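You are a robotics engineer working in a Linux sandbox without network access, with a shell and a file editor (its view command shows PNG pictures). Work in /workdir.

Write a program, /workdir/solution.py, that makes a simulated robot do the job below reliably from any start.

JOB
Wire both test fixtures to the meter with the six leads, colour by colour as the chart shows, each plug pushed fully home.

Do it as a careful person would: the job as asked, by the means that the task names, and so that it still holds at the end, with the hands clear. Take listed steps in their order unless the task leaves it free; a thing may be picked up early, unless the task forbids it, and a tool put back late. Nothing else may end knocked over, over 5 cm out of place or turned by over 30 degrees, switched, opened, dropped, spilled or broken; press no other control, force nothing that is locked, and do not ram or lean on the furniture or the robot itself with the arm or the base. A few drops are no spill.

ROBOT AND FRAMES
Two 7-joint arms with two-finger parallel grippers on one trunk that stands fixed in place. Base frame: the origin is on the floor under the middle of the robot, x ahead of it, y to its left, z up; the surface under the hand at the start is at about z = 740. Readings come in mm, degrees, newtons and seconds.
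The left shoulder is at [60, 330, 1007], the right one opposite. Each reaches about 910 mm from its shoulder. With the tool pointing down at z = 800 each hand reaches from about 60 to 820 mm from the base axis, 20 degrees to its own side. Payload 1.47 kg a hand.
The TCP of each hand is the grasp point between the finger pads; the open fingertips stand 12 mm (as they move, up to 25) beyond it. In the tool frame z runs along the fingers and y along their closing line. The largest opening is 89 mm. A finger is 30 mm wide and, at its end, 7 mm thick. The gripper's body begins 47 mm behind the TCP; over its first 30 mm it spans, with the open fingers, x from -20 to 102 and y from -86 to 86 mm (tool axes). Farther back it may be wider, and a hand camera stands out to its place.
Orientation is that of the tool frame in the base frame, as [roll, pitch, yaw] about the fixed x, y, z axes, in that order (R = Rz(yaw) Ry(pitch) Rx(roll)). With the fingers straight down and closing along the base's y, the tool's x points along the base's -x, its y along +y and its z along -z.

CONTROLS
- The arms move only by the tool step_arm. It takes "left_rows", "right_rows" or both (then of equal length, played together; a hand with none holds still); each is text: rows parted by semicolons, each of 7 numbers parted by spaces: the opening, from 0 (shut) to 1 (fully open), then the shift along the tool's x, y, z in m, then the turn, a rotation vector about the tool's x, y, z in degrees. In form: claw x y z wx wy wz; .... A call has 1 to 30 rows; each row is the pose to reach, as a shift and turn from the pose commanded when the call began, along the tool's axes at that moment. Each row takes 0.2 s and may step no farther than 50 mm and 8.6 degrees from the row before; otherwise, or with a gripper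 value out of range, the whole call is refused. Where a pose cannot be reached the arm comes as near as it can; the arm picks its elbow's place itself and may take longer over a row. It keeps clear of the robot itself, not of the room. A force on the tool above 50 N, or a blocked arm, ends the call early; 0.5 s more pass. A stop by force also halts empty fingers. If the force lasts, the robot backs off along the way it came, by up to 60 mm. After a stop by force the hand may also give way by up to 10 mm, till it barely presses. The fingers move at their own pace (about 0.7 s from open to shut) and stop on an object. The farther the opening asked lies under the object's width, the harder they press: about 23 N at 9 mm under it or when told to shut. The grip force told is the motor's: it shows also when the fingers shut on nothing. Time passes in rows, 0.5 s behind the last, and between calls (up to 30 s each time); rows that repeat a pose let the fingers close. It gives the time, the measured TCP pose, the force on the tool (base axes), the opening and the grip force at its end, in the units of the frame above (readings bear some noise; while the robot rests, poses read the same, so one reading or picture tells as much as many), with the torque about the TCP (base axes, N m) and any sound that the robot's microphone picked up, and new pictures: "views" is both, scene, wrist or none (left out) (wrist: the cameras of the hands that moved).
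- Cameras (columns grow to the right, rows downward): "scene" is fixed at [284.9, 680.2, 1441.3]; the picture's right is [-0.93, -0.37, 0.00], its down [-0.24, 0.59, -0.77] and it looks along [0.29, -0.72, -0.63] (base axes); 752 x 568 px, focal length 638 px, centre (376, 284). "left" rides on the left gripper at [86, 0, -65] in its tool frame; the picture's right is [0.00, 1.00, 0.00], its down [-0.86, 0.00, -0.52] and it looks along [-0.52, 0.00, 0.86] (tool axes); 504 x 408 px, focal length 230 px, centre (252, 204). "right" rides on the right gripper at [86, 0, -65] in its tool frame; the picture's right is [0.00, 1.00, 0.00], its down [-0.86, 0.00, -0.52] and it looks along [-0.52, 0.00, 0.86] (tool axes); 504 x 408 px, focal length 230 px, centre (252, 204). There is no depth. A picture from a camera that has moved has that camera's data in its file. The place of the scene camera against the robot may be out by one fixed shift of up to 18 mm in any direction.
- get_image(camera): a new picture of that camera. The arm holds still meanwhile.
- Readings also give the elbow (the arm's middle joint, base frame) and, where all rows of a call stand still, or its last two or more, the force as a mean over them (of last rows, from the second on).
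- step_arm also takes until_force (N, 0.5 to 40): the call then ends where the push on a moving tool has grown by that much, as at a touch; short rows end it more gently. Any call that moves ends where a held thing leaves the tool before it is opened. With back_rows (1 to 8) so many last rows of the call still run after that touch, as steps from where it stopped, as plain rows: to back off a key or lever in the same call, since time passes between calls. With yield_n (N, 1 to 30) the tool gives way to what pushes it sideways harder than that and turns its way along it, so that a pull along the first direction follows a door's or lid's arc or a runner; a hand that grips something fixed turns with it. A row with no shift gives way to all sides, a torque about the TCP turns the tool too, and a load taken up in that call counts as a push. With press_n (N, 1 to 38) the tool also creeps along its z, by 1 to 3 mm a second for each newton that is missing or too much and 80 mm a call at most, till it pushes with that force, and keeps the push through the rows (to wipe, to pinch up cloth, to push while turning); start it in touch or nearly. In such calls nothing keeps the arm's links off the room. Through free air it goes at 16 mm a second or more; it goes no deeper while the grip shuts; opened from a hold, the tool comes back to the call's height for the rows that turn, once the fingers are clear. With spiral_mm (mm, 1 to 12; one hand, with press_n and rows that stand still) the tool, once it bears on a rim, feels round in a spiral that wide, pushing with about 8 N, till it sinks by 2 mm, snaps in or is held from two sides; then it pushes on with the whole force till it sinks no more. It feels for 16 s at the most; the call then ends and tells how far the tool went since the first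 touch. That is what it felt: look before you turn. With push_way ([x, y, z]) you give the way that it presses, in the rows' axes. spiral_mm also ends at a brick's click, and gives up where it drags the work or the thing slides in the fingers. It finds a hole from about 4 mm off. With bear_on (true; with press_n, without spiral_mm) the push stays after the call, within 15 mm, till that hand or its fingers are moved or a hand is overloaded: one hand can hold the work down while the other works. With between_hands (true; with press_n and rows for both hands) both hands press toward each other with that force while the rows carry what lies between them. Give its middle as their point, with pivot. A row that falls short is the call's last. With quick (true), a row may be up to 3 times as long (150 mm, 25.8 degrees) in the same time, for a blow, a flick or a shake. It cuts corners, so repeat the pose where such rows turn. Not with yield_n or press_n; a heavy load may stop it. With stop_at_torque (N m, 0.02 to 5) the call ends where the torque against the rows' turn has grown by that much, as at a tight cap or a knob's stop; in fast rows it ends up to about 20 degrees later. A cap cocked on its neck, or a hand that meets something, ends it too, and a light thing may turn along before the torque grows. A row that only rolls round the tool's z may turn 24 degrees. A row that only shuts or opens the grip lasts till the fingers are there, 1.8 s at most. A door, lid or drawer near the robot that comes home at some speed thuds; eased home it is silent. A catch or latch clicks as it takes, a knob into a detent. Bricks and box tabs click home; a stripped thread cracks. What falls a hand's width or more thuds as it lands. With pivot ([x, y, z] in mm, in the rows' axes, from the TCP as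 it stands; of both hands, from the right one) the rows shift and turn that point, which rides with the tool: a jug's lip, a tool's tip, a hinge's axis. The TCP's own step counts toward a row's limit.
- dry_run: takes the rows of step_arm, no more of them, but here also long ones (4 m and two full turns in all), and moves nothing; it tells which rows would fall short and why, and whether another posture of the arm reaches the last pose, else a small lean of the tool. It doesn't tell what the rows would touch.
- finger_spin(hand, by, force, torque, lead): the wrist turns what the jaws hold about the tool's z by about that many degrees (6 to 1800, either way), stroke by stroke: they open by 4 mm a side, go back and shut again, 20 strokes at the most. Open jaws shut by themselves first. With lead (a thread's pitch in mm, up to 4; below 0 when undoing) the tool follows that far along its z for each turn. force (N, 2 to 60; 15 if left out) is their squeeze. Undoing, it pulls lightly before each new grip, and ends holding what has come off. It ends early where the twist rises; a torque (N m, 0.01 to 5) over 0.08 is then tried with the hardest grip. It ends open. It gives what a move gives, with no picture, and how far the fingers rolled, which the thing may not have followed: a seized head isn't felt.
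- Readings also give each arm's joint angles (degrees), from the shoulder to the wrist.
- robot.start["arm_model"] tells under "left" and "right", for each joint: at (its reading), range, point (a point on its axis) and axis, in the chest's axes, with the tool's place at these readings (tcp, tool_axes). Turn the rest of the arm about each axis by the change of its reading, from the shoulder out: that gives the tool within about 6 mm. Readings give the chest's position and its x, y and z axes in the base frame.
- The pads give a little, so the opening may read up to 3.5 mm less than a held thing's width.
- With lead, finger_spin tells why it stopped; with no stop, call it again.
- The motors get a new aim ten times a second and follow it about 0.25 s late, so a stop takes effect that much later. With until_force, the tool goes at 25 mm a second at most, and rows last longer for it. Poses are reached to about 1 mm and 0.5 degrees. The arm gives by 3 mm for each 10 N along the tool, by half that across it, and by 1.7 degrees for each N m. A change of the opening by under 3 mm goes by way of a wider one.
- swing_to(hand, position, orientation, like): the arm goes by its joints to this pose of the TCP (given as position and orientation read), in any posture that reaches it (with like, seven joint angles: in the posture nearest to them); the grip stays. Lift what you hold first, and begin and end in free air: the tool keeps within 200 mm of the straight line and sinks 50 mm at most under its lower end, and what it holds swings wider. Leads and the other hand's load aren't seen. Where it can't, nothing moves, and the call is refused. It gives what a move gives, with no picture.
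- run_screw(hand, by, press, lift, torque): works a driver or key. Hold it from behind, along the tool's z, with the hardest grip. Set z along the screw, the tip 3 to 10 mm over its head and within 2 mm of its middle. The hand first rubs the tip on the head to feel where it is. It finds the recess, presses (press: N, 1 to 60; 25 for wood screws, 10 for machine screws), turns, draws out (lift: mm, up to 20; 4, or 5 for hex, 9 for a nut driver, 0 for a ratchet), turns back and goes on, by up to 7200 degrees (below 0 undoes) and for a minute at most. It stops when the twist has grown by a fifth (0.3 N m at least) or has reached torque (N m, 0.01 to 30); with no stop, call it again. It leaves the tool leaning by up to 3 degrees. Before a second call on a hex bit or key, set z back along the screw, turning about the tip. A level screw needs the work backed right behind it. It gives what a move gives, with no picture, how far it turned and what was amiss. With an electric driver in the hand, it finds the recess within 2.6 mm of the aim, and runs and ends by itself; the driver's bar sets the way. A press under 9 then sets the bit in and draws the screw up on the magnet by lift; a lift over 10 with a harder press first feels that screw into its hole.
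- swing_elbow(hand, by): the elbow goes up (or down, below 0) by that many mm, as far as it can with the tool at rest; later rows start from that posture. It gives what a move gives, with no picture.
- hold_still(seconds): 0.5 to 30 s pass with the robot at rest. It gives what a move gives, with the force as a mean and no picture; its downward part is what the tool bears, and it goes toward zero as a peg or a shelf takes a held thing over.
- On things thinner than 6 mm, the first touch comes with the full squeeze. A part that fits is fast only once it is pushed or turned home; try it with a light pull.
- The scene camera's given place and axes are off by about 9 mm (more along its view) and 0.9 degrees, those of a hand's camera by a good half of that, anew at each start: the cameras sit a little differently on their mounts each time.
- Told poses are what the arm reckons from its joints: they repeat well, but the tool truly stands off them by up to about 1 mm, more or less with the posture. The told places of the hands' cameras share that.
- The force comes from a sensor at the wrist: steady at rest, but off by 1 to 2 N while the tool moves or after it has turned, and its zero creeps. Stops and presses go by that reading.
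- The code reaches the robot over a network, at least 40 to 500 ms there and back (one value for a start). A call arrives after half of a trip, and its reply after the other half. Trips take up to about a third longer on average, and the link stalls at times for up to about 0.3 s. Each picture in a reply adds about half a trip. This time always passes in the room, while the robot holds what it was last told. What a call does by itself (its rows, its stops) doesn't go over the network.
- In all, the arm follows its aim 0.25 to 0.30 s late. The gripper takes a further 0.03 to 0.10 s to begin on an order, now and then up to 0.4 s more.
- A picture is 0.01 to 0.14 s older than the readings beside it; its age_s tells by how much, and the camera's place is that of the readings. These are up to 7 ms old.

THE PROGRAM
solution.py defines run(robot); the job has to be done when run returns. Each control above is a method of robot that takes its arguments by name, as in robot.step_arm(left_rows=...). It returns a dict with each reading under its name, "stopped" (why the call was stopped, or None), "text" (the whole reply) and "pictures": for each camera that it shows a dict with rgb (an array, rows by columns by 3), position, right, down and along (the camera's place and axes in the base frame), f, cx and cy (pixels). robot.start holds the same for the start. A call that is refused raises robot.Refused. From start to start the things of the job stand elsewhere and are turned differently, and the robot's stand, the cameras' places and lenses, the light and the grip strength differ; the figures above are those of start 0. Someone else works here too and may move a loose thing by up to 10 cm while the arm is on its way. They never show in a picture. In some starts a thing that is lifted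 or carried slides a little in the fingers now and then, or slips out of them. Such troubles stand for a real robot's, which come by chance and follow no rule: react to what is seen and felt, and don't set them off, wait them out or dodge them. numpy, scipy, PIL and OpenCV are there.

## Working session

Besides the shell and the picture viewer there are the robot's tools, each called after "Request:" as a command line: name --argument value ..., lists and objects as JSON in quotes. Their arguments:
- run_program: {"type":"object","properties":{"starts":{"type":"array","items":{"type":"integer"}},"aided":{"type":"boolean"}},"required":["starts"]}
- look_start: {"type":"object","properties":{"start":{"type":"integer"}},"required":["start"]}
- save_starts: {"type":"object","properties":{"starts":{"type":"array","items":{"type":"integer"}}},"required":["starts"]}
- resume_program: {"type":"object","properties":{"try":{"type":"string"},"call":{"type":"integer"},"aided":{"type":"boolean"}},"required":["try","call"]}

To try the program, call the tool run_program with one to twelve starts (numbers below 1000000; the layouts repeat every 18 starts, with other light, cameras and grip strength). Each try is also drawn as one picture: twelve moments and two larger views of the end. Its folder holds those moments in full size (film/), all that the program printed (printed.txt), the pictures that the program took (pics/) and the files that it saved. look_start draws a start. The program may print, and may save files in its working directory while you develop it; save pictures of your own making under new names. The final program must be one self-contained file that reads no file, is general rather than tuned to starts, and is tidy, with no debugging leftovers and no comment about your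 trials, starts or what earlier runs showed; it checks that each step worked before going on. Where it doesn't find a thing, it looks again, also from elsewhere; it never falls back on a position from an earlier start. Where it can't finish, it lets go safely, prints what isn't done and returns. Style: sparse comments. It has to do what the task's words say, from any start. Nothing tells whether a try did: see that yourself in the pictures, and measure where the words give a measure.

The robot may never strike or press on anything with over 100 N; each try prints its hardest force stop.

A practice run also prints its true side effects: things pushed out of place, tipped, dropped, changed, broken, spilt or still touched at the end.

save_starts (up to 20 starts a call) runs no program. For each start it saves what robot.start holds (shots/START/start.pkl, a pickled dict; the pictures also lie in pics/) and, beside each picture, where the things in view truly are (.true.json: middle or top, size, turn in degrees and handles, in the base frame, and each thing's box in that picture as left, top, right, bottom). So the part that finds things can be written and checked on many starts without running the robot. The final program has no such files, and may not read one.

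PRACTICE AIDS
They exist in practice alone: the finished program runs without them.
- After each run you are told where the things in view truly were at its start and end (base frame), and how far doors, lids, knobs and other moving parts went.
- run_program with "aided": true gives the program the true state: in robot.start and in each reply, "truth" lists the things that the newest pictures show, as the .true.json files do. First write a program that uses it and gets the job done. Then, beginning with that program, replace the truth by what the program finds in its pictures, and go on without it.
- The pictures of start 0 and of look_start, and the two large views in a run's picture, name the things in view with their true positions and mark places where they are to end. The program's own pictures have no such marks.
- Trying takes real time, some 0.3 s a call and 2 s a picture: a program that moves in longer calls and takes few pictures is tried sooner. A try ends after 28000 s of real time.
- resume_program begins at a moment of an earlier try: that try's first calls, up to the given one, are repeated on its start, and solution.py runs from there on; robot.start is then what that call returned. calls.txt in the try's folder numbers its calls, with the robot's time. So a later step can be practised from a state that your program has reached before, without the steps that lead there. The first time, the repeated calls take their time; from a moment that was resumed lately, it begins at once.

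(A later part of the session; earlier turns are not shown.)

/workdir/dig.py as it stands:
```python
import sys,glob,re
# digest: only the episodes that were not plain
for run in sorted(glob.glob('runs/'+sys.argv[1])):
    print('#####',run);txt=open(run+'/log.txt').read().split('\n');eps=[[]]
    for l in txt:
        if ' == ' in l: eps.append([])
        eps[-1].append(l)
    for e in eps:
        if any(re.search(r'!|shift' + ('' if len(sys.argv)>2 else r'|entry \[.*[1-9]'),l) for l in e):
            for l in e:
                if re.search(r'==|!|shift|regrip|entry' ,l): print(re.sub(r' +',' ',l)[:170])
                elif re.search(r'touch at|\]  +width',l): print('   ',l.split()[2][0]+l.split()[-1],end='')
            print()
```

```bash
cd /workdir && cat src/a_head.py src/e_hand.py; cat t32.py; cat t31.py | head -50; cat build.sh; cat d2.sh
```

```text
"""Wires two test fixtures to the meter with six banana leads. Lengths in mm, angles in degrees."""
import contextlib
import functools
import itertools
import re
from collections import defaultdict
from dataclasses import dataclass

import cv2
import numpy as np
from scipy import ndimage
from scipy.optimize import least_squares
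from scipy.spatial.transform import Rotation

# The chart: lead colours of each group of sockets, from left to right.
FIXTURE_COLOURS = {"A": ("red", "black", "yellow"), "B": ("yellow", "black", "red")}
METER_COLOURS = ("red", "black", "yellow")

PITCH, RING_R, SOCKET_HEIGHT = 36.0, 10.5, 41.7
PIN, BARREL, TAIL = 18.0, 30.0, 10.5
PIN_R, BARREL_R, TAIL_R, END_R = 2.0, 6.3, 4.5, 2.6
CABLE = 420.0
FINGER_REACH, FINGER_HALF, FINGER_THICK = 24.0, 15.0, 7.0
OPENING, FULL_OPEN = 21.0, 89.0
ROUGH_TABLE_Z = 740.0
UP = np.array([0.0, 0.0, 1.0])


class Setback(Exception):
    """A step did not work out."""


def heading(yaw, pitch=0.0):
    a, b = np.radians(yaw), np.radians(pitch)
    return np.array([np.cos(a) * np.cos(b), np.sin(a) * np.cos(b), np.sin(b)])


def yaw_of(v):
    return float(np.degrees(np.arctan2(v[1], v[0])))


def wrap(angle):
    return (angle + 180.0) % 360.0 - 180.0


def flat_distance(a, b):
    return float(np.hypot(a[0] - b[0], a[1] - b[1]))


def gap(points, others):
    """The least level distance between two sets of points."""
    return float(np.linalg.norm(points[:, None, :2] - others[:, :2], axis=2).min())


def at_height(point, z):
    return np.array([point[0], point[1], z], float)


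def lattice(*spans):
    """All sums of steps along some directions, each given as (direction, first, last, spacing)."""
    rows = [np.outer(np.arange(first, last + spacing / 2, spacing), way) for way, first, last, spacing in spans]
    return functools.reduce(lambda sums, row: (sums[:, None] + row).reshape(-1, 3), rows)


class View:
    """A hand camera's picture, placed with the estimated error of its mount."""

    def __init__(self, picture, mount, tcp, tool, width):
        self.rgb = np.asarray(picture["rgb"], np.float32)
        self.tcp, self.tool, self.width = tcp, tool, width
        self.f = picture["f"]
        self.centre = np.array([picture["cx"], picture["cy"]]) - 0.5
        self.told_position = np.asarray(picture["position"], float)
        self.told_axes = np.array([picture[k] for k in ("right", "down", "along")], float).T
        self.remount(mount)

    def remount(self, mount):
        self.position = self.told_position + self.told_axes @ mount[:3]
        self.axes = self.told_axes @ Rotation.from_rotvec(mount[3:], degrees=True).as_matrix()
        return self

    def project(self, points):
        q = (points - self.position) @ self.axes
        return q[..., :2] / np.maximum(q[..., 2:], 1.0) * self.f + self.centre

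    def meet(self, pixels, z):
        """Where the rays through these pixels reach that height."""
        rays = np.c_[(pixels - self.centre) / self.f, np.ones(len(pixels))] @ self.axes.T
        return self.position + rays * (z - self.position[2]) / np.minimum(rays[:, 2:], -1e-3)

    def sample(self, image, points, outside=np.nan):
        return read_pixels(image, self.project(points), outside)

    def cover(self, solids):
        """Mask of the pixels taken by convex solids, each given by its corners."""
        mask = np.zeros(self.rgb.shape[:2], np.float32)
        for corners in solids:
            pixels = np.clip(self.project(corners), -2e4, 2e4).astype(np.int32)
            cv2.fillConvexPoly(mask, cv2.convexHull(pixels), 1.0)
        return mask

    def fingers(self, margin):
        inner, half = self.width / 2 - margin, FINGER_HALF + margin
        reach = FINGER_REACH - 12 * (self.width / FULL_OPEN) ** 3
        levels = ((reach + margin, 10), (reach - 34, 22), (-47, 70))
        return [self.tcp + np.array([(x, side * y, z) for x in (-half, half) for z, thick in levels
                                     for y in (inner, inner + thick + 2 * margin)]) @ self.tool.T for side in (-1, 1)]


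def read_pixels(image, pixels, outside=np.nan):
    grid = np.clip(pixels, -1e4, 1e4).astype(np.float32).reshape(-1, pixels.shape[-2], 2)
    out = cv2.remap(image, grid, None, cv2.INTER_LINEAR, borderValue=(outside,) * 4)
    return out.reshape(pixels.shape[:-1] + image.shape[2:])


def ramp(value, low, high):
    return np.clip((value - low) / (high - low), 0, 1)


# ---------------------------------------------------------------- arms

WRIST_TO_TCP = 247.0
FINGERS_DOWN = np.diag([-1.0, 1.0, -1.0])


def tool_axes(yaw, tilt, lean=0.0):
    """Fingers down and the camera looking along yaw; tilt swings the fingertips forward, lean to the left."""
    return Rotation.from_euler("ZXY", [yaw, lean, -tilt], degrees=True).as_matrix() @ FINGERS_DOWN


@dataclass
class Pose:
    """nip is the point between the ends of the fingers."""
    nip: np.ndarray
    yaw: float
    tilt: float
    lean: float = 0.0

    @property
    def angles(self):
        return np.array([self.yaw, self.tilt, self.lean])

    def axes(self):
        return tool_axes(*self.angles)

    @property
    def tcp(self):
        return self.nip - FINGER_REACH * self.axes[:, 2]

    def shifted(self, shift):
        return Pose(self.nip + shift, *self.angles)

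    def at_height(self, z):
        return Pose(at_height(self.nip, z), *self.angles)

    def toward(self, other, share):
        return Pose(self.nip + share * (other.nip - self.nip), *(self.angles + share * (other.angles - self.angles)))


def camera_pose(position, yaw, tilt):
    return Pose(position + tool_axes(yaw, tilt) @ [-86.0, 0.0, 65.0 + FINGER_REACH], yaw, tilt)


class Hand:
    """One arm, with its own camera's measure of the cases and the table."""

    def __init__(self, robot, side):
        self.robot, self.side = robot, side
        self.sign = 1 if side == "left" else -1
        self.shoulder = np.add(robot.start["chest position"], robot.start["arm_model"][side]["point"][0])
        self.mount = np.zeros(6)
        self.boxes = {}
        self.table = ROUGH_TABLE_Z
        self.felt_table = 2.0
        self.sounds = ""
        self.unreached = []
        self.read(robot.start)
        self.opening = self.width

    def read(self, reply):
        self.tcp = np.array(reply[self.side + "_position"], float)
        self.axes = Rotation.from_euler("xyz", reply[self.side + "_orientation"], degrees=True).as_matrix()
        self.force = np.array(reply.get(self.side + "_mean force", reply[self.side + "_ft_force"]), float)
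        self.width = reply[self.side + "_width"]
        self.joints = reply[self.side + "_joint angles"]
        self.stopped = reply["stopped"]
        self.sounds += " ".join(re.findall(r"heard: (.*)", reply["text"]))

    def own_yaw(self, yaw):
        """The same direction, reached by turning the way that this wrist has room."""
        return wrap(yaw - 60 * self.sign) + 60 * self.sign

    @property
    def pose(self):
        yaw, lean, pitch = Rotation.from_matrix(self.axes @ FINGERS_DOWN).as_euler("ZXY", degrees=True)
        return Pose(self.tcp + FINGER_REACH * self.axes[:, 2], self.own_yaw(yaw), -pitch, lean)

    def rows(self, poses):
        rows = []
        for pose in poses:
            shift = (pose.tcp - self.tcp) @ self.axes / 1000
            turn = Rotation.from_matrix(self.axes.T @ pose.axes).as_rotvec(degrees=True)
            rows.append(" ".join(f"{v:.5f}" for v in (min(self.opening / FULL_OPEN, 1.0), *shift, *turn)))
        return {self.side + "_rows": ";".join(rows)}

    def can_take(self, pose):
        """Whether the pose lies within the arm's stretch and the wrist's twist."""
        wrist = pose.tcp - WRIST_TO_TCP * pose.axes[:, 2] - self.shoulder
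        return 200 < np.linalg.norm(wrist) < 700 and -33 < self.sign * (pose.yaw - yaw_of(wrist)) < 220

    def fell_short_near(self, pose):
        return any(np.linalg.norm((pose.nip - other.nip) / [30, 30, 120]) < 1 and abs(pose.yaw - other.yaw) < 10
                   for other in self.unreached)

    def within_reach(self, pose):
        for _ in range(30):
            if not self.can_take(pose):
                pose = pose.toward(Pose(at_height(self.shoulder + [400, 0, 0], pose.nip[2]), 0.0, pose.tilt), 0.04)
        return pose

    def route(self, goals, step):
        poses, last = [], self.pose
        for goal in goals:
            turn = np.linalg.norm(goal.angles - last.angles)
            count = int(max(np.linalg.norm(goal.nip - last.nip) / step, turn / 7.5)) + 1
            poses += [last.toward(goal, (k + 1) / count) for k in range(count)]
            last = goal
        return poses

    def send(self, goals, step, settle, **options):
        poses = self.route(goals, step) + [goals[-1]] * settle
        for first in range(0, len(poses), 30):
            self.read(self.robot.step_arm(**self.rows(poses[first:first + 30]), **options))
            MOVED(self, poses[first:first + 30][-1], options)  # DEBUG
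            if self.stopped:
                break

    def move(self, *goals, opening=None, step=40.0, settle=0):
        """Goes through the goals on straight lines."""
        if opening is not None:
            self.opening = opening
        for remaining in (goals, goals[-1:]):
            self.send(remaining, step, settle)
            if self.stopped:
                raise Setback(self.stopped)
            if self.is_at(goals[-1]):
                return
            if np.linalg.norm(self.force) > 10:
                break
        self.unreached.append(goals[-1])
        raise Setback("the arm fell short")

    def is_at(self, pose):
        return np.linalg.norm(self.pose.nip - pose.nip) < 6 and abs(wrap(self.pose.yaw - pose.yaw)) < 4

    @property
    def elbow_is_out(self):
        return 28 < self.joints[1] < 85 and 30 < self.joints[2] < 135 and self.joints[6] < 0

    def swing(self, pose):
        """Goes to a pose in free air with the elbow outward, so that no joint is near its stop."""
        like = [-65 - self.sign * yaw_of(pose.nip - self.shoulder), 55, 95, 110, -45, 95, -130]
        angles = Rotation.from_matrix(pose.axes).as_euler("xyz", degrees=True)
        LOG("    swing", self.side, self.joints)  # DEBUG
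        for _ in range(3):
            with contextlib.suppress(self.robot.Refused):
                return self.read(self.robot.swing_to(hand=self.side, position=pose.tcp.tolist(),
                                                     orientation=angles.tolist(), like=like))
            LOG("    !swing refused")  # DEBUG
            self.move(self.pose.shifted(15 * UP))
        raise Setback("the arm found no way to a free posture")

    def feel(self, *goals, force, step=3.0):
        """Goes slowly till it meets that force; tells whether it did."""
        self.send(goals, step, 0, until_force=force)
        return bool(self.stopped)

    def draw(self, *goals, force, step):
        """Like feel, but goes on after a passing jerk; tells whether it got to the end."""
        poses = self.route(goals, step)
        for attempt in range(6):
            before = self.pose.nip
            if not self.feel(*poses, force=force, step=step):
                return True
            LOG("    !jerk after %.0f" % np.linalg.norm(self.pose.nip - before), self.force)  # DEBUG
            if attempt and np.linalg.norm(self.pose.nip - before) < 12:
                break
            poses = poses[np.argmin([np.linalg.norm(pose.nip - self.pose.nip) for pose in poses]):]
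        return False

    def set_opening(self, opening):
        self.opening = opening
        row = f"{min(opening / FULL_OPEN, 1.0):.4f} 0 0 0 0 0 0"
        self.read(self.robot.step_arm(**{self.side + "_rows": row}))
        if self.stopped: LOG("    !grip stop", self.stopped)  # DEBUG

    @property
    def jammed(self):
        return self.opening - self.width > 0.8 * FULL_OPEN

    @property
    def holds_plug(self):
        return self.opening == 0 and 11.0 < self.width < 14.4

    def look(self):
        picture = self.robot.get_image(camera=self.side)["pictures"][self.side]
        return View(picture, self.mount, self.tcp, self.axes, self.width)
exec(open('t31.py').read().split("if __name__")[0])
run='runs/036_start208'
v=kept(run+'/v175_over.pkl');J=job_for(run,v);B=J.bench;h=J.hands['B']
P=B.plan(h,380);p=[p for p in P.plugs() if p.colour=='black' and abs(p.middle[1]+355)<10][0]
for sk in (12,24,36,48,132,156,180):
  o=[]
  for t in (1,6,10,14,18):
    pose=grip_pose(h,p,t,sk);whole,fi=(pose.tcp+hull@pose.axes.T for hull in (OPEN_HAND,FINGERS))
    o.append('%d/%s/%.0f'%(h.can_take(pose),','.join('%.0f'%B.clearance(whole[k*28:k*28+28]) for k in range(3)),min(gap(fi,q.at(np.linspace(0,-BARREL-TAIL,6))) for q in B.seated())))
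  print(sk,o)
# t31.py [layouts] : planned order from the first overview of side B, for two runs of each layout
import sys
exec(open('dev.py').read())
import re
from multiprocessing import Pool
LOG=lambda *a:None;DBG={}
class R: pass
def job_for(run,v):
    S=int(run.split('start')[1]);r=R();r.start=start(S%18);r.Refused=KeyError
    J=Job(r)
    for h in J.hands.values(): h.boxes=dict(v.boxes);h.table=v.d['table'];h.look=lambda v=v:v
    J.bench.boxes.update(v.boxes)
    for c,s,y in v.d['extra']: min(J.bench.sockets,key=lambda k:flat_distance(J.bench.seat(k).shoulder,s)).filled=True
    return J
def order(run,side='B',f=None):
    v=kept(f or sorted(glob.glob(run+'/v*_over.pkl'))[0]);J=job_for(run,v)
    P=J.bench.plan(J.hands[side],380);seen=P.plugs()
    st=[first_stage(J.bench,side,P,e) for e in (J.loose_ends(side,c,P,seen) for c in COLOURS) if e]
    out=[]
    while any(s.moves for s in st):
        p,s=best_move(st,lambda p:0)
        for k,x in enumerate(st):
            for m in x.moves:
                if m[0] is p and m[1] is s: st[k]=m[2];own=m[3];cr=sum(o.hindrance(p) for o in st if o is not m[2])
        out.append('%s%.0f>%s(%.1f+%.1f)'%(p.colour[0],p.middle[1],s.box[0],own,cr))
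    return ' '.join(out)
if __name__=='__main__':
    runs=[r for L in (map(int,sys.argv[1:]) if sys.argv[1:] else range(18)) for r in [r for r in sorted(glob.glob('runs/0[23]*_start*')) if re.search(r'start(\d+)$',r) and int(r.split('start')[1])%18==L and r[5:8] in ('023','024','032','033','034') and glob.glob(r+'/v*_over.pkl')][-1:]]
    with Pool(4) as p:
        for r,o in zip(runs,p.map(order,runs)): print(int(r.split('start')[1])%18,o)
#!/bin/sh
# ./build.sh -> debug build;  ./build.sh final -> clean build
cd /workdir
if [ "$1" = final ]; then cat src/[a-y]_*.py | grep -v '# DEBUG$' > solution.py; else cat src/*.py > solution.py; fi
python3 -c "import solution" && wc -l solution.py
#!/bin/sh
python3 dig.py "$1" x | cut -c1-140 | grep -v '^$' | grep -v '!move.*err [34]\.' | sed -E 's/ 74[0-9]\.[0-9 ]\]/]/; s/ plug at//; s/ behind//; s/the fingers //' | tr '\n' ' ' | sed -E 's/\[[0-9]+ [0-9]+\] ([^=])/\1/g; s/ +/ /g; s/(\[[0-9]+) [0-9]+\] ==/\n\1]/g; s/#####/\n#/g' | cut -c1-${2:-330}; echo
```

```bash
cd /workdir && cat src/c_plug.py src/d_cable.py
```

```text
# ---------------------------------------------------------------- plugs and cables

COLOURS = ("red", "yellow", "black")
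PLUG_SCORE = 0.4
NEARBY = lattice((heading(0), -1, 1, 0.25), (heading(90), -1, 1, 0.25))
MAT_RGB = np.array([112.0, 152.0, 182.0], np.float32)
UNMIX = np.linalg.inv(np.array([MAT_RGB, [152, 34, 38], [170, 153, 26]])).astype(np.float32)


@dataclass
class Plug:
    """shoulder is where the pin leaves the barrel; yaw and pitch are those of the pin."""
    colour: str
    shoulder: np.ndarray
    yaw: float
    pitch: float = 0.0
    score: float = 0.0

    @staticmethod
    def around(colour, middle, yaw, pitch=0.0):
        return Plug(colour, middle + BARREL / 2 * heading(yaw, pitch), wrap(yaw), pitch)

    def at(self, along):
        return self.shoulder + np.multiply.outer(along, heading(self.yaw, self.pitch))

    @property
    def middle(self):
        return self.at(-BARREL / 2)

    @property
    def spine(self):
        return self.at(np.linspace(0, -BARREL, 6))

    def place(self, points):
        frame = np.array([heading(self.yaw, self.pitch), heading(self.yaw + 90), heading(self.yaw, self.pitch + 90)])
        return self.shoulder + points @ frame

    def solids(self, margin=0.0):
        return [self.place(turned([(x, r + margin) for x, r in part])) for part in PLUG_PARTS]


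PLUG_PARTS = ([(0, PIN_R), (PIN - 5, PIN_R), (PIN - 1, 1.4), (PIN, 0.6)],
              [(0, BARREL_R - 0.6), (-0.6, BARREL_R), (0.6 - BARREL, BARREL_R), (-BARREL, BARREL_R - 0.6)],
              [(-BARREL, TAIL_R), (-BARREL - TAIL, END_R)],
              [(-BARREL - TAIL + 1, END_R), (-BARREL - TAIL - 15, END_R + 3)])


def best_first(plugs):
    return sorted(plugs, key=lambda plug: -plug.score)


def turned(profile):
    turn = np.linspace(0, 2 * np.pi, 32, endpoint=False)
    return np.concatenate([np.c_[np.full(32, x), r * np.cos(turn), r * np.sin(turn)] for x, r in profile])


def outline(view, plug, front=PIN):
    """The plug's silhouette up to front: points in its own frame, outward picture normals, and which are the pin's."""
    solids = [turned(part) for part in PLUG_PARTS]
    pixels = [view.project(plug.place(s)).astype(np.float32) for s in solids]
    rims = [cv2.convexHull(p, returnPoints=False)[:, 0] for p in pixels]
    spacing = 1.2 * view.f / max((plug.middle - view.position) @ view.axes[:, 2], 20)
    points, normals, pin = [], [], []
    for k in range(3):
        rim = np.append(rims[k], rims[k][0])
        sides = np.diff(pixels[k][rim], axis=0)
        lengths = np.linalg.norm(sides, axis=1) + 1e-6
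        run = np.r_[0, np.cumsum(lengths)]
        for s in np.arange(0, run[-1], spacing):
            i = min(np.searchsorted(run, s, "right") - 1, len(sides) - 1)
            share = (s - run[i]) / lengths[i]
            pixel = tuple(map(float, pixels[k][rim[i]] + share * sides[i]))
            if all(cv2.pointPolygonTest(pixels[j][rims[j]], pixel, True) < -0.3 * spacing for j in range(4) if j != k):
                points.append(solids[k][rim[i]] * (1 - share) + solids[k][rim[i + 1]] * share)
                normals.append(np.array([sides[i, 1], -sides[i, 0]]) / lengths[i])
                pin.append(k == 0)
    keep = np.array(points)[:, 0] <= front
    return np.array(points)[keep], np.array(normals)[keep], np.array(pin)[keep]


def balanced(view):
    """The picture with the blue mat brought to its usual colour."""
    pixels = view.rgb[::4, ::4].reshape(-1, 3)
    blueness = (pixels[:, 2] - pixels[:, 0]) / (pixels.sum(axis=1) + 60)
    mat = pixels[blueness >= 0.6 * np.percentile(blueness, 90) - 1e-6]
    return view.rgb * (MAT_RGB / np.maximum(np.percentile(mat, 65, axis=0), 1)).astype(np.float32)


def ground(image):
    return cv2.morphologyEx(cv2.GaussianBlur(image, (0, 0), 2), cv2.MORPH_CLOSE, np.ones((29, 29), np.uint8))


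def dips(image, bottom, least):
    """How far each cell has sunk from its surroundings toward the bottom value, as a share."""
    level = ground(image)
    return (level - image) / np.maximum(level - bottom, least)


def ridges(tint):
    disc = cv2.getStructuringElement(cv2.MORPH_ELLIPSE, (13, 13))
    return ramp(cv2.morphologyEx(np.maximum(tint, 0).astype(np.float32), cv2.MORPH_TOPHAT, disc), 0.3, 1.0)


def unmixed(rgb, close):
    """Soft masks of each lead colour's bodies, of its thin lines, and of the mat."""
    parts, grey = rgb @ UNMIX, UNMIX.sum(axis=0)
    total = parts.sum(axis=2)
    blue, red, yellow = np.moveaxis(parts - (parts / grey).min(axis=2, keepdims=True) * grey, 2, 0)
    mat = ground(blue)
    light = np.clip(mat, 0.6, 1.2)
    dark, dull = dips(np.minimum(total, light), 0.28, 0.2), dips(np.minimum(blue + red + yellow, light), 0.1, 0.4)
    black = np.maximum(dark, (dark + 2 * dull) / 3) * ramp(rgb[..., 0], 135, 110)
    no_shadow = np.maximum(ramp(blue / (total + 0.02), 0.88, 0.66), ramp(black, 0.85, 1.0)) if close else 1.0
    masks = ramp(red / light, 0.25, 0.6), ramp(yellow / light, 0.2, 0.5), ramp(black, 0.5, 0.75) * no_shadow
    lines = ridges(red / light / 0.33), ridges(yellow / light / 0.28), ridges(black / 0.55) * ramp(black, 0.3, 0.55)
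    return np.array(masks), np.array(lines), ramp(mat, 0.25, 0.45)


class Plan:
    """A picture redrawn from above, 1 mm to the cell, with soft masks of each colour's bodies and thin lines."""

    def __init__(self, view, z, solids, reach):
        self.view, self.z = view, z
        self.origin = np.round(view.position[:2]) - reach
        self.cells = np.dstack(np.meshgrid(*[np.arange(2.0 * reach)] * 2)) + self.origin
        pixels = view.project(np.insert(self.cells, 2, z, axis=2))
        self.seen = 1 - read_pixels(view.cover(solids + view.fingers(3.0)), pixels, 1.0)
        self.rgb = cv2.GaussianBlur(read_pixels(balanced(view), pixels, 0.0), (0, 0), 0.6)
        masks, lines, self.on_mat = unmixed(self.rgb, view.position[2] - z < 200)
        self.masks = dict(zip(COLOURS, np.float32(masks * self.seen)))
        self.lines = dict(zip(COLOURS, np.float32(lines * self.seen)))
        self.solid = np.minimum(sum(self.masks.values()), 1)
        self.any = np.maximum.reduce([self.solid, *self.lines.values()])

    def read(self, image, points):
        return read_pixels(image, points[..., :2] - self.origin, 0.0)

    def shadow(self, pixels):
        return self.view.meet(pixels, self.z)

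    def match(self, middle, yaw, reach):
        """Of each colour, the plug near this spot and with this yaw that explains the masks best."""
        view, plug, shifts = self.view, Plug.around("black", middle, yaw), reach * NEARBY
        points, normals, pin = outline(view, plug)
        scale = view.f / ((middle - view.position) @ view.axes[:, 2])
        edge, out = view.project(plug.place(points[~pin])), normals[~pin] * scale
        barrel = points[~pin, 0] > -BARREL
        behind, before = (view.project(plug.at(np.linspace(x, x + 20, 8))) for x in (-BARREL - TAIL - 22, PIN))
        body, halo, behind, before = (self.shadow(pixels) + shifts[:, None] for pixels in (
            np.concatenate([edge - 1.6 * out, (edge - 4.5 * out)[barrel]]), edge + 1.8 * out, behind, before))

        def mean(image, places):
            return self.read(image, places).mean(axis=1)

        shape = mean(self.solid, body) - 0.25 * mean(self.solid, halo) - 0.6
        for colour in COLOURS:
            mask, line = self.masks[colour], self.lines[colour]
            cable = mean(line, behind) - mean(line, before)
            scores = shape + 0.4 * mean(mask, body) - 0.55 * mean(mask, halo) + 0.2 * cable
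            trust = 0.7 + 0.3 * self.read(self.on_mat, middle[None])[0]
            yield Plug(colour, plug.shoulder + shifts[scores.argmax()], plug.yaw, 0.0, float(scores.max() * trust))

    def plugs(self, near=None):
        """The loose plugs, the best match first."""
        body = cv2.GaussianBlur(self.solid, (0, 0), 5)
        rows, columns = np.nonzero((body > 0.6) & (body == ndimage.maximum_filter(body, 11)))
        order = np.argsort(-(body + self.on_mat)[rows, columns])
        spots = [at_height(self.origin + (columns[k], rows[k]), self.z) for k in order]
        found = []
        for spot in [s for s in spots if near is None or flat_distance(s, near) < 40][:20]:
            rough = best_first(plug for yaw in range(0, 360, 15) for plug in self.match(spot, yaw, 7))[:4]
            found += [plug for p in rough if p.score > 0.2 for turn in (-5, 0, 5)
                      for plug in self.match(p.middle, p.yaw + turn, 3)]
        kept = []
        for plug in best_first(p for p in found if p.score > PLUG_SCORE):
            rivals = [k for k in kept if gap(plug.spine, k.spine) < 7]
            if all(k.colour != plug.colour and k.score < plug.score + 0.12 for k in rivals):
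                kept.append(plug)
        return kept


def edge_images(view, colour):
    """Two pictures that brighten outward across the edge of the barrel and of the pin."""
    rgb = cv2.GaussianBlur(balanced(view), (0, 0), 0.7) + 8
    pin = np.log(rgb[..., 2] / rgb[..., 0])
    if colour == "black":
        return np.log(np.maximum(0.5 * (rgb[..., 1] + rgb[..., 2] - rgb[..., 0]), 4)) * 0.7, pin
    other = rgb[..., 2] if colour == "yellow" else rgb[..., 1]
    return (other - rgb[..., 0]) / 130, pin


def seek_outline(view, plug, shifts, front=PIN):
    """The plug after the shift that puts its outline best on the picture's edges."""
    points, normals, pin = outline(view, plug, front)
    pixels = view.project(plug.place(points) + shifts[:, None])
    body, metal = (read_pixels(image, pixels + 1.5 * normals) - read_pixels(image, pixels - 1.5 * normals)
                   for image in edge_images(view, plug.colour))
    contrast = np.tanh(np.nan_to_num(np.where(pin, 2 * metal, body))).mean(axis=1)
    scores = contrast - 0.001 * np.linalg.norm(shifts, axis=1)
    return Plug(plug.colour, plug.shoulder + shifts[scores.argmax()], plug.yaw, plug.pitch, float(scores.max()))


def colour_of(view, plug):
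    patch = plug.place(lattice((heading(0), 2 - BARREL, -4, 2), (heading(90), -4, 4, 1)))
    _, red, yellow = np.median(view.sample(balanced(view), patch, 0.0), axis=0) @ UNMIX
    return "black" if abs(red - yellow) < 0.11 else "red" if red > yellow else "yellow"


def stands_out(view, seat, most=15.0):
    """How far a plug stands out from its seat; None if it isn't in the socket."""
    ahead = heading(seat.yaw)
    shifts = lattice((ahead, -20, 3, 0.2), (heading(seat.yaw + 90), -1.5, 1.5, 0.5))
    seen = seek_outline(view, seat, shifts, -BARREL / 2)
    # A black plug's edges are found a little inside it.
    out = (seat.shoulder - seen.shoulder) @ ahead + 0.9 * (seat.colour == "black")
    LOG("      stands %s score %.2f out %.1f" % (seat.colour, seen.score, out))  # DEBUG
    return out if seen.score > 0.15 and out < most and colour_of(view, seen) == seen.colour else None


def fit_outline(view, plug, axes, spreads, search, front=PIN):
    """Moves the plug along the given axes (x, y, z, yaw, pitch) till its outline lies on the picture's edges.

    The score of the result is the share of the barrel's outline that was found."""
    images = edge_images(view, plug.colour)
    axes, spreads = np.asarray(axes, float), np.asarray(spreads, float)
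    scale = view.f / ((plug.middle - view.position) @ view.axes[:, 2])

    def moved(x):
        d = x @ axes
        return Plug.around(plug.colour, plug.middle + d[:3], plug.yaw + d[3], plug.pitch + d[4])

    x = np.zeros(len(axes))
    for span in (search, search * 0.7, 1.5, 1.0):
        points, normals, pin = outline(view, moved(x), front)
        pixels = view.project(moved(x).place(points))
        steps = np.arange(-span * scale - 2, span * scale + 2, 0.1)
        lines = pixels[:, None] + steps[None, :, None] * normals[:, None]
        profiles = np.where(pin[:, None], read_pixels(images[1], lines), read_pixels(images[0], lines))
        slopes = np.nan_to_num(ndimage.gaussian_filter1d(profiles, 6, axis=1, order=1, mode="nearest")) * 10
        peaks = (slopes * np.exp(-0.5 * (steps / (span * scale)) ** 2)).argmax(axis=1)
        for _ in range(6):
            around = np.clip(peaks[:, None] + [0, -1, 1], 0, len(steps) - 1)
            peaks = around[np.arange(len(peaks)), np.take_along_axis(slopes, around, 1).argmax(axis=1)]
        weights = ramp(slopes[np.arange(len(peaks)), peaks], 0.02, 0.1) * np.where(pin, 0.6, 1.0)
        edges = pixels + steps[peaks, None] * normals

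        def misses(x):
            return ((view.project(moved(x).place(points)) - edges) * normals).sum(axis=1)

        for _ in range(2):
            trust = weights / np.sqrt(1 + (misses(x) / (0.5 * span * scale)) ** 2)
            x = least_squares(lambda x: np.r_[misses(x) * trust / 0.7, x / spreads], x, max_nfev=8).x
    result = moved(x)
    result.score = float(np.mean(((np.abs(misses(x)) < max(1.0, 0.6 * scale)) & (weights > 0.2))[~pin]))
    return result


TRACE_STEP, LINKED = 5.0, 0.68
TRACE_TURNS = np.array([0.0, -4, 4, -9, 9, -16, 16, -26, 26])


def cable_start(plan, plug):
    """Where the cable leaves the plug in the plan, and its direction there."""
    tail, behind = plan.shadow(plan.view.project(plug.at(-BARREL - TAIL - np.array([0.0, 10.0]))))
    return tail[:2], yaw_of(behind - tail)


def follow(plan, plug, length):
    """Beam search along a plug's cable. Yields after each step the paths, their directions and mean support."""
    support = np.maximum(cv2.GaussianBlur(plan.lines[plug.colour], (0, 0), 0.8), 0.45 * (plan.any + 1 - plan.seen))
    start, yaw = cable_start(plan, plug)
    paths, yaws, totals = start[None, None], np.array([yaw]), np.zeros(1)
    for count in range(1, int(length / TRACE_STEP) + 1):
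        parents = np.repeat(np.arange(len(yaws)), len(TRACE_TURNS))
        turns = np.tile(TRACE_TURNS, len(yaws))
        yaws = yaws[parents] + turns
        points = paths[parents, -1] + TRACE_STEP * np.c_[np.cos(np.radians(yaws)), np.sin(np.radians(yaws))]
        totals = totals[parents] + plan.read(support, points) - (turns / 30) ** 2
        order = np.argsort(-totals)
        cells = np.round(np.c_[points / 3, yaws % 360 / 12]) @ [1e6, 1e2, 1]
        keep = order[np.sort(np.unique(cells[order], return_index=True)[1])[:700]]
        paths = np.concatenate([paths[parents[keep]], points[keep, None]], axis=1)
        yaws, totals = yaws[keep], totals[keep]
        yield paths, yaws, totals / count


def trace(plan, plug, length):
    """The likeliest course of the first stretch of a plug's cable, and its support."""
    *_, (paths, _, supports) = follow(plan, plug, length)
    return paths[0], float(supports[0])


def links(plan, plug, others):
    """For each of the other plugs, the support for a whole cable that runs there from this one."""
    ends = [cable_start(plan, other) for other in others]
    length = CABLE + (cable_start(plan, plug)[0] - plug.at(-BARREL - TAIL)[:2]) @ heading(plug.yaw)[:2]
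    best = np.zeros(len(others))
    for paths, yaws, supports in follow(plan, plug, length + 50):
        misfit = abs((paths.shape[1] - 1) * TRACE_STEP - length)
        for k, (point, yaw) in enumerate(ends):
            there = (np.linalg.norm(paths[:, -1] - point, axis=1) < 5) & (np.abs(wrap(yaws - yaw - 180)) < 40)
            if misfit < 80 and there.any():
                best[k] = max(best[k], supports[there].max() - 0.3 * (misfit / 70) ** 2)
    return best


def joined(plan, plug, other):
    """Whether two loose plugs seem to be the ends of one lead."""
    return flat_distance(plug.middle, other.middle) < 110 or links(plan, plug, [other])[0] > LINKED


def nearness(plug, others, radius):
    return max((ramp(flat_distance(plug.middle, other.middle), radius, radius / 3) for other in others), default=0.0)


def far_end(plan, seated):
    """Where the other plug of a lead should lie, going by its cable."""
    path, _ = trace(plan, seated, CABLE + BARREL / 2)
    return Plug.around(seated.colour, at_height(path[-1], plan.z), yaw_of(path[-1] - path[-7]))


def course(plan, plug):
    """A plug and its half of the lead, as a line."""
    return spaced([plug.at(PIN), plug.at(-BARREL), *trace(plan, plug, CABLE / 2)[0]])


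class Room:
    """Tells how far a place is from everything but the given plug and the start of its cable."""

    def __init__(self, plan, plug, seated, length):
        self.plan = plan
        self.cable = trace(plan, plug, 1.7 * length)[0][:int(length / TRACE_STEP)]
        own, pin = np.zeros((2, *plan.seen.shape), np.uint8)
        for image, solid in zip((pin, own, own), plug.solids(3.0)):
            corners = plan.shadow(plan.view.project(solid))[:, :2] - plan.origin
            cv2.fillConvexPoly(image, cv2.convexHull(np.round(corners).astype(np.int32)), 1)
        cv2.polylines(own, [np.round(self.cable - plan.origin).astype(np.int32)], False, 1, 9)
        shade = cv2.dilate(own, np.ones((7, 7), np.uint8))
        foreign = [plan.lines[c] for c in ("red", "yellow") if c != plug.colour]
        foreign.append(plan.solid - plan.masks[plug.colour])
        taken = (np.maximum.reduce([plan.any * (1 - shade), plan.solid * (1 - own), *foreign]) > 0.6) * (1 - pin)
        _, labels, stats, _ = cv2.connectedComponentsWithStats(taken)
        taken[stats[labels, cv2.CC_STAT_AREA] < 30] = 0

        # Near a plug that is home a cable may hang in the air, and is then drawn out of its place.
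        heights = [ramp(np.linalg.norm(plan.cells - other.at(-BARREL - TAIL)[:2], axis=2), 140, 10) for other in seated]
        if heights:
            hanging = np.dstack([plan.cells, plan.z + np.max(heights, axis=0) * (SOCKET_HEIGHT - BARREL_R)])
            taken |= plan.read(taken, plan.shadow(plan.view.project(hanging).reshape(-1, 2)).reshape(hanging.shape))
        taken[plan.seen < 0.5] = 1
        self.distance = cv2.distanceTransform(1 - taken, cv2.DIST_L2, 3)

    def around(self, points, yaw, ahead=FINGER_HALF, opening=OPENING):
        """The gap beside open fingers at each point; below zero, something lies under or between them."""
        half = opening / 2 + FINGER_THICK
        prints = lattice((heading(yaw), -FINGER_HALF, ahead, 3), (heading(yaw + 90), -half, half, half / 5))
        return self.plan.read(self.distance, points[..., None, :] + prints).min(axis=-1) - 1


def lie(seated, other, loose):
    """The U that a lead forms from a seated plug to its other plug, and the latter, turned if it is loose."""
    back, left = -heading(seated.yaw), heading(seated.yaw + 90)
    knee = seated.at(-BARREL - TAIL - 25)
    end = other.middle if loose else other.at(-BARREL - TAIL - 25)
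    apart = (end - knee) @ left
    bend = knee + np.outer((0.42 if loose else 0.5) * apart + np.copysign(22, apart) * np.array([-1, 1]), left)
    depths = np.linspace(max((end - knee) @ back, 0), 260, 20)
    lengths = [44 + flat_distance(knee, bend[0] + d * back) + flat_distance(end, bend[1] + d * back) for d in depths]
    bend = bend + np.interp(CABLE if loose else CABLE - 50, lengths, depths) * back
    if loose:
        other = Plug.around(other.colour, end, yaw_of(end - bend[1]))
    return spaced([seated.shoulder, knee, *bend, end, other.at(PIN)]), other


def trail(chain, shifts):
    """Where the points of a chain end up when its first one is drawn by each of the shifts."""
    lengths = np.linalg.norm(np.diff(chain, axis=0), axis=1)
    points = np.repeat(chain[:, None], len(shifts), axis=1)
    for _ in range(20):
        points[0] += shifts / 20
        for k, length in enumerate(lengths):
            span = points[k] - points[k + 1]
            points[k + 1] += span * (1 - length / np.maximum(np.linalg.norm(span, axis=1, keepdims=True), length))
    return points


def spaced(corners):
    """Evenly spaced points along a line, seen from above."""
    corners = np.array([corner[:2] for corner in corners])
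    run = np.r_[0, np.cumsum(np.linalg.norm(np.diff(corners, axis=0), axis=1))]
    steps = np.arange(0, run[-1], TRACE_STEP)
    return np.c_[np.interp(steps, run, corners[:, 0]), np.interp(steps, run, corners[:, 1])]
```

```bash
cd /workdir && python3 t32.py; cat top.py | head -30; ./d2.sh '036_start208' 400 | tail -32
```

```text
12 ['1/14,7,0/4', '1/14,10,0/6', '1/14,11,3/4', '1/15,13,7/3', '1/15,15,10/3']
24 ['1/20,15,5/3', '1/20,17,11/3', '1/20,19,15/5', '1/20,22,19/5', '1/21,24,23/3']
36 ['1/27,24,18/4', '1/27,27,24/3', '1/28,29,29/1', '1/28,32,34/2', '1/28,34,38/5']
48 ['1/36,35,33/3', '1/37,38,39/4', '1/37,41,44/6', '1/37,43,49/9', '1/37,46,54/10']
132 ['0/10,0,0/12', '0/10,1,3/12', '0/10,2,8/12', '0/10,2,13/12', '0/10,4,17/12']
156 ['0/11,1,0/4', '0/11,2,0/6', '0/11,2,0/8', '0/11,1,0/8', '0/11,1,0/8']
180 ['0/12,4,0/3', '0/12,2,0/5', '0/12,1,0/4', '0/13,0,0/2', '0/13,0,0/3']
from dev import *
# top.py run:from-to[,run:from-to] pattern[,pattern] [cols] [scale] [half width]
ims=[];H=int(sys.argv[5]) if len(sys.argv)>5 else 220
for spec in sys.argv[1].split(','):
    run,rng=(spec.split(':')+['0-9999'])[:2];a,b=map(int,rng.split('-'))
    fs=sorted(f for p in sys.argv[2].split(',') for f in glob.glob(f'runs/{run}/v*_{p}*.pkl') if a<=int(os.path.basename(f)[1:].split('_')[0])<=b)
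    for v in map(kept,fs):
        m=v.boxes['meter'].centre
        y,x=np.meshgrid(v.position[1]+np.arange(H,-H,-1.),m[0]+np.arange(50,-300,-1.))
        ims.append(label(v.sample(balanced(v),np.dstack([x,y,0*x+746]),0)*1.2,run.split('start')[1]+':'+v.name))
mosaic(ims,int(sys.argv[3]) if len(sys.argv)>3 else 4,'tmp/a.png',float(sys.argv[4]) if len(sys.argv)>4 else .8)
[838] black meter B [ 555.8 -356.8] -60.0 shift: right hold 120, skew 0 tilt 1 room -1.0, by [-100. -173.2 0. ] yaw -44 turn 0 t4.3!SETBACK came down on something 
[851] black meter B [ 555. -357.] -65.0 shift: right hold 125, skew 0 tilt 1 room -1.0, by [ -68.4 -187.9 0. ] yaw -44 turn 0 t4.5!SETBACK came down on something 
[864] black meter B [ 556. -357.2] -60.0 shift: right hold 160, skew 0 tilt 1 room -1.0, by [ 0. 50. 0.] yaw -32 turn 0 t6.3!SETBACK came down on something 
[877] black meter B [ 554.5 -356.5] -65.0 shift: left hold 190, skew 0 tilt 1 room -1.0, by [ 0. 65. 0.] yaw 2 turn 0 t3.9!SETBACK came down on something 
[895] black meter B [ 555. -356.8] -65.0 shift: right hold 85, skew 0 tilt 1 room -1.0, by [-107.2 -90. 0. ] yaw -54 turn 0 t5.5!SETBACK came down on something 
[908] black meter B [ 555. -357.8] -65.0 shift: right hold 160, skew 0 tilt 1 room -1.0, by [-8.7 49.2 0. ] yaw -32 turn 0 t6.1!SETBACK came down on something 
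[921] black meter B [ 555.2 -356.8] -65.0 shift: right hold 55, skew 0 tilt 1 room -1.0, by [-58. -40.7 0. ] yaw -57 turn -25 t4.1!SETBACK came down on something 
[934] black meter B [ 555.8 -356.8] -60.0 shift: right hold 190, skew 0 tilt 1 room -1.0, by [ 0. 65. 0.] yaw -0 turn 0 t4.0!SETBACK came down on something 
[948] black meter B [ 555.8 -356.8] -60.0 shift: right hold 125, skew 0 tilt 1 room -1.0, by [ -68.4 -187.9 0. ] yaw -44 turn 0 t4.4!SETBACK came down on something 
[961] black meter B [ 555.8 -356.8] -60.0 shift: right hold 55, skew 0 tilt 1 room -1.0, by [-57.1 -40.1 0. ] yaw -56 turn -26 t3.9!SETBACK came down on something 
[974] black meter B [ 556. -357.2] -60.0 shift: right hold 125, skew 0 tilt 1 room -1.0, by [-100. -173.2 0. ] yaw -45 turn 0 t4.6!SETBACK came down on something 
[987] black meter B [ 556. -357.] -60.0 shift: left hold 190, skew 0 tilt 1 room -1.0, by [ 0. 65. 0.] yaw 2 turn 0 t4.0!SETBACK came down on something !check black fixture B2 0.7000000000000532 
[1004] black meter B [ 555.8 -356.8] -60.0 shift: right hold 90, skew 0 tilt 1 room -1.0, by [-118.7 -99.6 0. ] yaw -53 turn 0 t5.6!SETBACK came down on something 
[1029] black meter B [ 556.8 -357.5] -60.0 shift: right hold 160, skew 0 tilt 1 room -1.0, by [ 0. 50. 0.] yaw -33 turn 0 t5.5!SETBACK came down on something 
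[1042] black meter B [ 556.8 -357.5] -60.0 shift: right hold 160, skew 0 tilt 1 room -1.0, by [ 0. 50. 0.] yaw -33 turn 0 t6.0!SETBACK came down on something 
[1055] black meter B [ 556.8 -357.8] -60.0 shift: right hold 55, skew 0 tilt 1 room -1.0, by [-57. -40.3 0. ] yaw -56 turn -26 t3.6!SETBACK came down on something 
[1068] black meter B [ 556. -357.] -60.0 shift: right hold 85, skew 0 tilt 1 room -1.0, by [-107.2 -90. 0. ] yaw -53 turn 0 t6.7!SETBACK came down on something 
[1081] black meter B [ 556.8 -357.8] -60.0 shift: right hold 160, skew 0 tilt 1 room -1.0, by [ 0. 50. 0.] yaw -31 turn 0 t5.8!SETBACK came down on something 
[1094] black meter B [ 557. -358.] -60.0 shift: right hold 125, skew 0 tilt 1 room -1.0, by [ -68.4 -187.9 0. ] yaw -50 turn 0 t4.5!SETBACK came down on something 
[1107] black meter B [ 556. -357.] -60.0 shift: right hold 90, skew 0 tilt 1 room -1.0, by [-118.7 -99.6 0. ] yaw -52 turn 0 t6.3!SETBACK came down on something !check black fixture B2 0.7000000000001014 
[1120] black meter B [ 556.8 -357.8] -60.0 shift: right hold 190, skew 0 tilt 1 room -1.0, by [-17.1 47. 0. ] yaw 1 turn 0 t3.9!SETBACK came down on something !check black fixture B2 0.7000000000000635 
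[1133] black meter B [ 556.8 -357.5] -60.0 shift: right hold 55, skew 0 tilt 1 room -1.0, by [-57. -40.4 0. ] yaw -57 turn -26 t4.2!SETBACK came down on something !check black fixture B2 0.700000000000113 
[1146] black meter B [ 557. -357.2] -60.0 shift: right hold 125, skew 0 tilt 1 room -1.0, by [ -68.4 -187.9 0. ] yaw -48 turn 0 t4.6!SETBACK came down on something 
[1159] black meter B [ 556.8 -357.8] -60.0 shift: right hold 160, skew 0 tilt 1 room -1.0, by [ 0. 50. 0.] yaw -31 turn 0 t6.4!SETBACK came down on something 
[1173] black meter B [ 556.8 -357.8] -60.0 shift: right hold 190, skew 0 tilt 1 room -1.0, by [-17.1 47. 0. ] yaw 2 turn 0 t4.0!SETBACK came down on something 
[1186] black meter B [ 557. -358.] -60.0 shift: right hold 50, skew 0 tilt 1 room -1.0, by [-43.1 -45.4 0. ] yaw -59 turn -21 t4.2!SETBACK came down on something 
[1199] black meter B [ 556.8 -357.8] -60.0 shift: right hold 160, skew 0 tilt 1 room -1.0, by [-8.7 49.2 0. ] yaw -34 turn 0 t6.1!SETBACK came down on something 
[1212] black meter B [ 557. -357.8] -60.0 shift: right hold 190, skew 0 tilt 1 room -1.0, by [ 0. 65. 0.] yaw -1 turn 0 t4.1!SETBACK came down on something 
[1225] black meter B [ 556.8 -357.8] -60.0 shift: right hold 90, skew 0 tilt 1 room -1.0, by [-118.7 -99.6 0. ] yaw -53 turn 0 t6.0!SETBACK came down on something 
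[1238] black meter B [ 556.8 -357.5] -60.0 shift: right hold 125, skew 0 tilt 1 room -1.0, by [ -68.4 -187.9 0. ] yaw -49 turn 0 t4.6!SETBACK came down on something 
[1251] black meter B [ 557. -358.] -60.0 shift: right hold 55, skew 0 tilt 1 room -1.0, by [-57.1 -40.1 0. ] yaw -57 turn -26 t4.2!SETBACK came down on something 
```

```bash
cd /workdir && python3 top.py 036_start208:0-180 over 4 0.85 200 && ./d2.sh '036_start208' 200 | head -16
```

```text
# runs/036_start208 
[147] black meter B [ 549.5 -354.3] -50.0 right tilt 10 skew 36 room 0.8 entry [-0. -6.] t3.3!SETBACK came down on something 
[162] black meter B [ 551.8 -353.8] -60.0 shift: right hold 45, skew 0 tilt 1 room -1.0, by [-22.6 -33.9 0. ] yaw -56 turn -12 t4.4!SETBACK came down on something 
[175] black meter B [ 553. -355.] -60.0 shift: right hold 85, skew 0 tilt 1 room -1.0, by [ -90. -107.2 0. ] yaw -44 turn 0 t4.1!SETBACK came down on something 
[188] black meter B [ 552.8 -354.8] -60.0 shift: right hold 125, skew 0 tilt 1 room -1.0, by [ -73.5 -202. 0. ] yaw -39 turn 0 t4.1!SETBACK came down on something 
[201] black meter B [ 553. -355.] -60.0 shift: right hold 125, skew 0 tilt 1 room 5.9, by [-117.5 -42.8 0. ] yaw -1 turn 0 t1.0 w2.3!jerk after 4 [ 1.8 -0.1 0.6] !jerk after 3 [-0.3 0.3 -0.1] !check b
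[235] black meter B [ 553. -354.8] -60.0 shift: left hold 155, skew 0 tilt 1 room -1.0, by [ 0. 50. 0.] yaw -31 turn 0 t7.2!SETBACK came down on something 
[252] black meter B [ 553.8 -355.5] -60.0 shift: right hold 90, skew 0 tilt 1 room -1.0, by [-118.7 -99.6 0. ] yaw -51 turn 0 t7.9!SETBACK came down on something 
[265] black meter B [ 553.8 -355.5] -60.0 shift: right hold 45, skew 0 tilt 1 room -1.0, by [-36.2 -36.8 0. ] yaw -60 turn -17 t4.3!SETBACK came down on something 
[278] black meter B [ 554. -355.] -60.0 shift: right hold 185, skew 0 tilt 1 room -1.0, by [-25. 43.3 0. ] yaw -4 turn 0 t4.1!SETBACK came down on something 
[291] black meter B [ 553.8 -355.8] -60.0 shift: right hold 50, skew 0 tilt 1 room -1.0, by [-49.6 -33.7 0. ] yaw -58 turn -22 t5.0!SETBACK came down on something 
[304] black meter B [ 554. -355.2] -60.0 shift: right hold 155, skew 0 tilt 1 room -1.0, by [-8.7 49.2 0. ] yaw -33 turn 0 t6.8!SETBACK came down on something 
[317] black meter B [ 553.8 -355.5] -60.0 shift: right hold 85, skew 0 tilt 1 room -1.0, by [-107.2 -90. 0. ] yaw -50 turn 0 t7.2!SETBACK came down on something 
[330] black meter B [ 554. -355.2] -60.0 shift: right hold 185, skew 0 tilt 1 room -1.0, by [-25. 43.3 0. ] yaw -3 turn 0 t4.3!SETBACK came down on something 
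[505] black meter B [ 554. -355.8] -60.0 shift: right hold 125, skew 0 tilt 1 room -1.0, by [ -68.4 -187.9 0. ] yaw -48 turn 0 t4.4!SETBACK came down on something 
```

View /workdir/tmp/a.png

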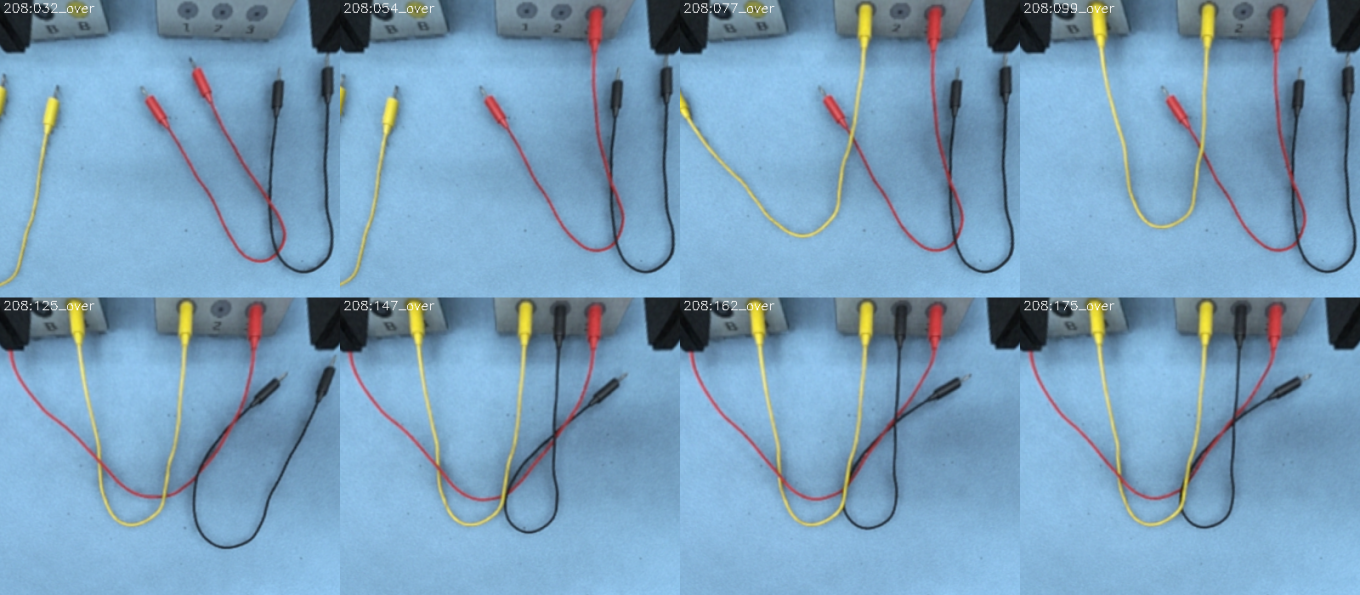

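```bash
cd /workdir && cat src/z_debug.py; cat ed.py; sed -n 170,180p runs/036_start208/calls.txt | cut -c1-150
```

```text
import pickle, time
np.set_printoptions(precision=1, suppress=True, linewidth=200)
LIMIT = 1300
DBG = {"truth": None, "calls": 0, "clock": 0, "n": 0, "t0": time.time()}


class Spy:
    def __init__(self, robot):
        self._r = robot
        self.start, self.Refused = robot.start, robot.Refused
        DBG["truth"] = robot.start.get("truth")

    def __getattr__(self, name):
        def call(**kw):
            r = getattr(self._r, name)(**kw)
            DBG["calls"] += 1
            DBG["clock"] = r.get("clock", DBG["clock"])
            if r.get("truth"): DBG["truth"] = r["truth"]
            if name == "step_arm":
                DBG["last"] = r
                heard = re.findall(r"heard: (.*)", r["text"])
                if heard and heard != ["snap"]: LOG("    !heard", heard)
            return r
        return call


def LOG(*a):
    with open("log.txt", "a") as f:
        print("[%d %.0f]" % (DBG["calls"], DBG["clock"]), " ".join(str(x) for x in a).replace("array", ""), file=f)


def MOVED(hand, goal, options):
    err = np.linalg.norm(hand.pose.nip - goal.nip)
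    with open("joints.txt", "a") as f:
        print(DBG["calls"], "%.0f" % DBG["clock"], hand.side[0], *np.round([*hand.pose.nip, hand.pose.yaw, hand.pose.tilt]).astype(int), "|", *np.round(DBG["last"][hand.side + "_joint angles"]).astype(int), "| %.0f" % err, file=f)
    if DBG["calls"] > LIMIT: raise SystemError("limit")
    if (hand.stopped and "as much as was asked" not in hand.stopped) or (not options and (err > 3 or abs(hand.pose.yaw - goal.yaw) > 2)) or np.linalg.norm(hand.force) > 12:
        LOG("    !move", hand.side, goal.nip, "%.0f %.0f" % (goal.yaw, goal.tilt), "err %.1f %.1f" % (err, hand.pose.yaw - goal.yaw), hand.force, hand.stopped, DBG["last"][hand.side + "_joint angles"])


def KEEP(tag, view, hand, plug=None, extra=None):
    DBG["n"] += 1
    d = dict(rgb=cv2.imencode(".png", view.rgb.astype(np.uint8))[1], f=view.f, cx=view.centre[0] + .5, cy=view.centre[1] + .5, position=view.told_position,
             right=view.told_axes[:, 0], down=view.told_axes[:, 1], along=view.told_axes[:, 2], mount=hand.mount, tcp=view.tcp, tool=view.tool,
             width=view.width, side=hand.side, table=hand.table, boxes={n: (b.centre, b.yaw) for n, b in {**DBG['job'].bench.boxes, **hand.boxes}.items()},
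             plug=plug and (plug.colour, plug.shoulder, plug.yaw, plug.pitch), truth=DBG["truth"], extra=extra)
    pickle.dump(d, open("v%03d_%s.pkl" % (DBG["calls"], tag), "wb"))


def CHECK(tag, plug):
    c = plug.at(-9.5)
    T = [t for t in DBG["truth"] or [] if t["name"] == plug.colour + " plug" and np.linalg.norm(t["centre"] - c) < 25]
    s = ""
    if T:
        t = T[0]
        s = "| est-true %s yaw %.1f truetilt %s" % (c - t["centre"], (plug.yaw - t["yaw"]) % 180 - 90, t.get("tilt"))
    LOG("    %s %s yaw %.1f pitch %.1f score %.2f %s" % (tag, c, plug.yaw, plug.pitch, plug.score, s))
def sub(f,a,b):
    s=open(f).read(); assert s.count(a)==1,(f,a,s.count(a)); open(f,'w').write(s.replace(a,b))
def between(f,a,b,new):
    s=open(f).read(); i=s.index(a); j=s.index(b,i); open(f,'w').write(s[:i]+new+s[j:])
a,b,c,d,h,f,g,z=['src/'+n+'.py' for n in 'a_head b_rig c_plug d_cable e_hand f_bench g_job z_debug'.split()]
170 292.6 s step_arm
171 292.7 s get_image
172 295.4 s step_arm
173 295.5 s get_image
174 297.8 s step_arm
175 297.9 s get_image
176 302.9 s step_arm
177 304.1 s step_arm
178 306.2 s step_arm
179 308.2 s step_arm
180 308.3 s get_image
```

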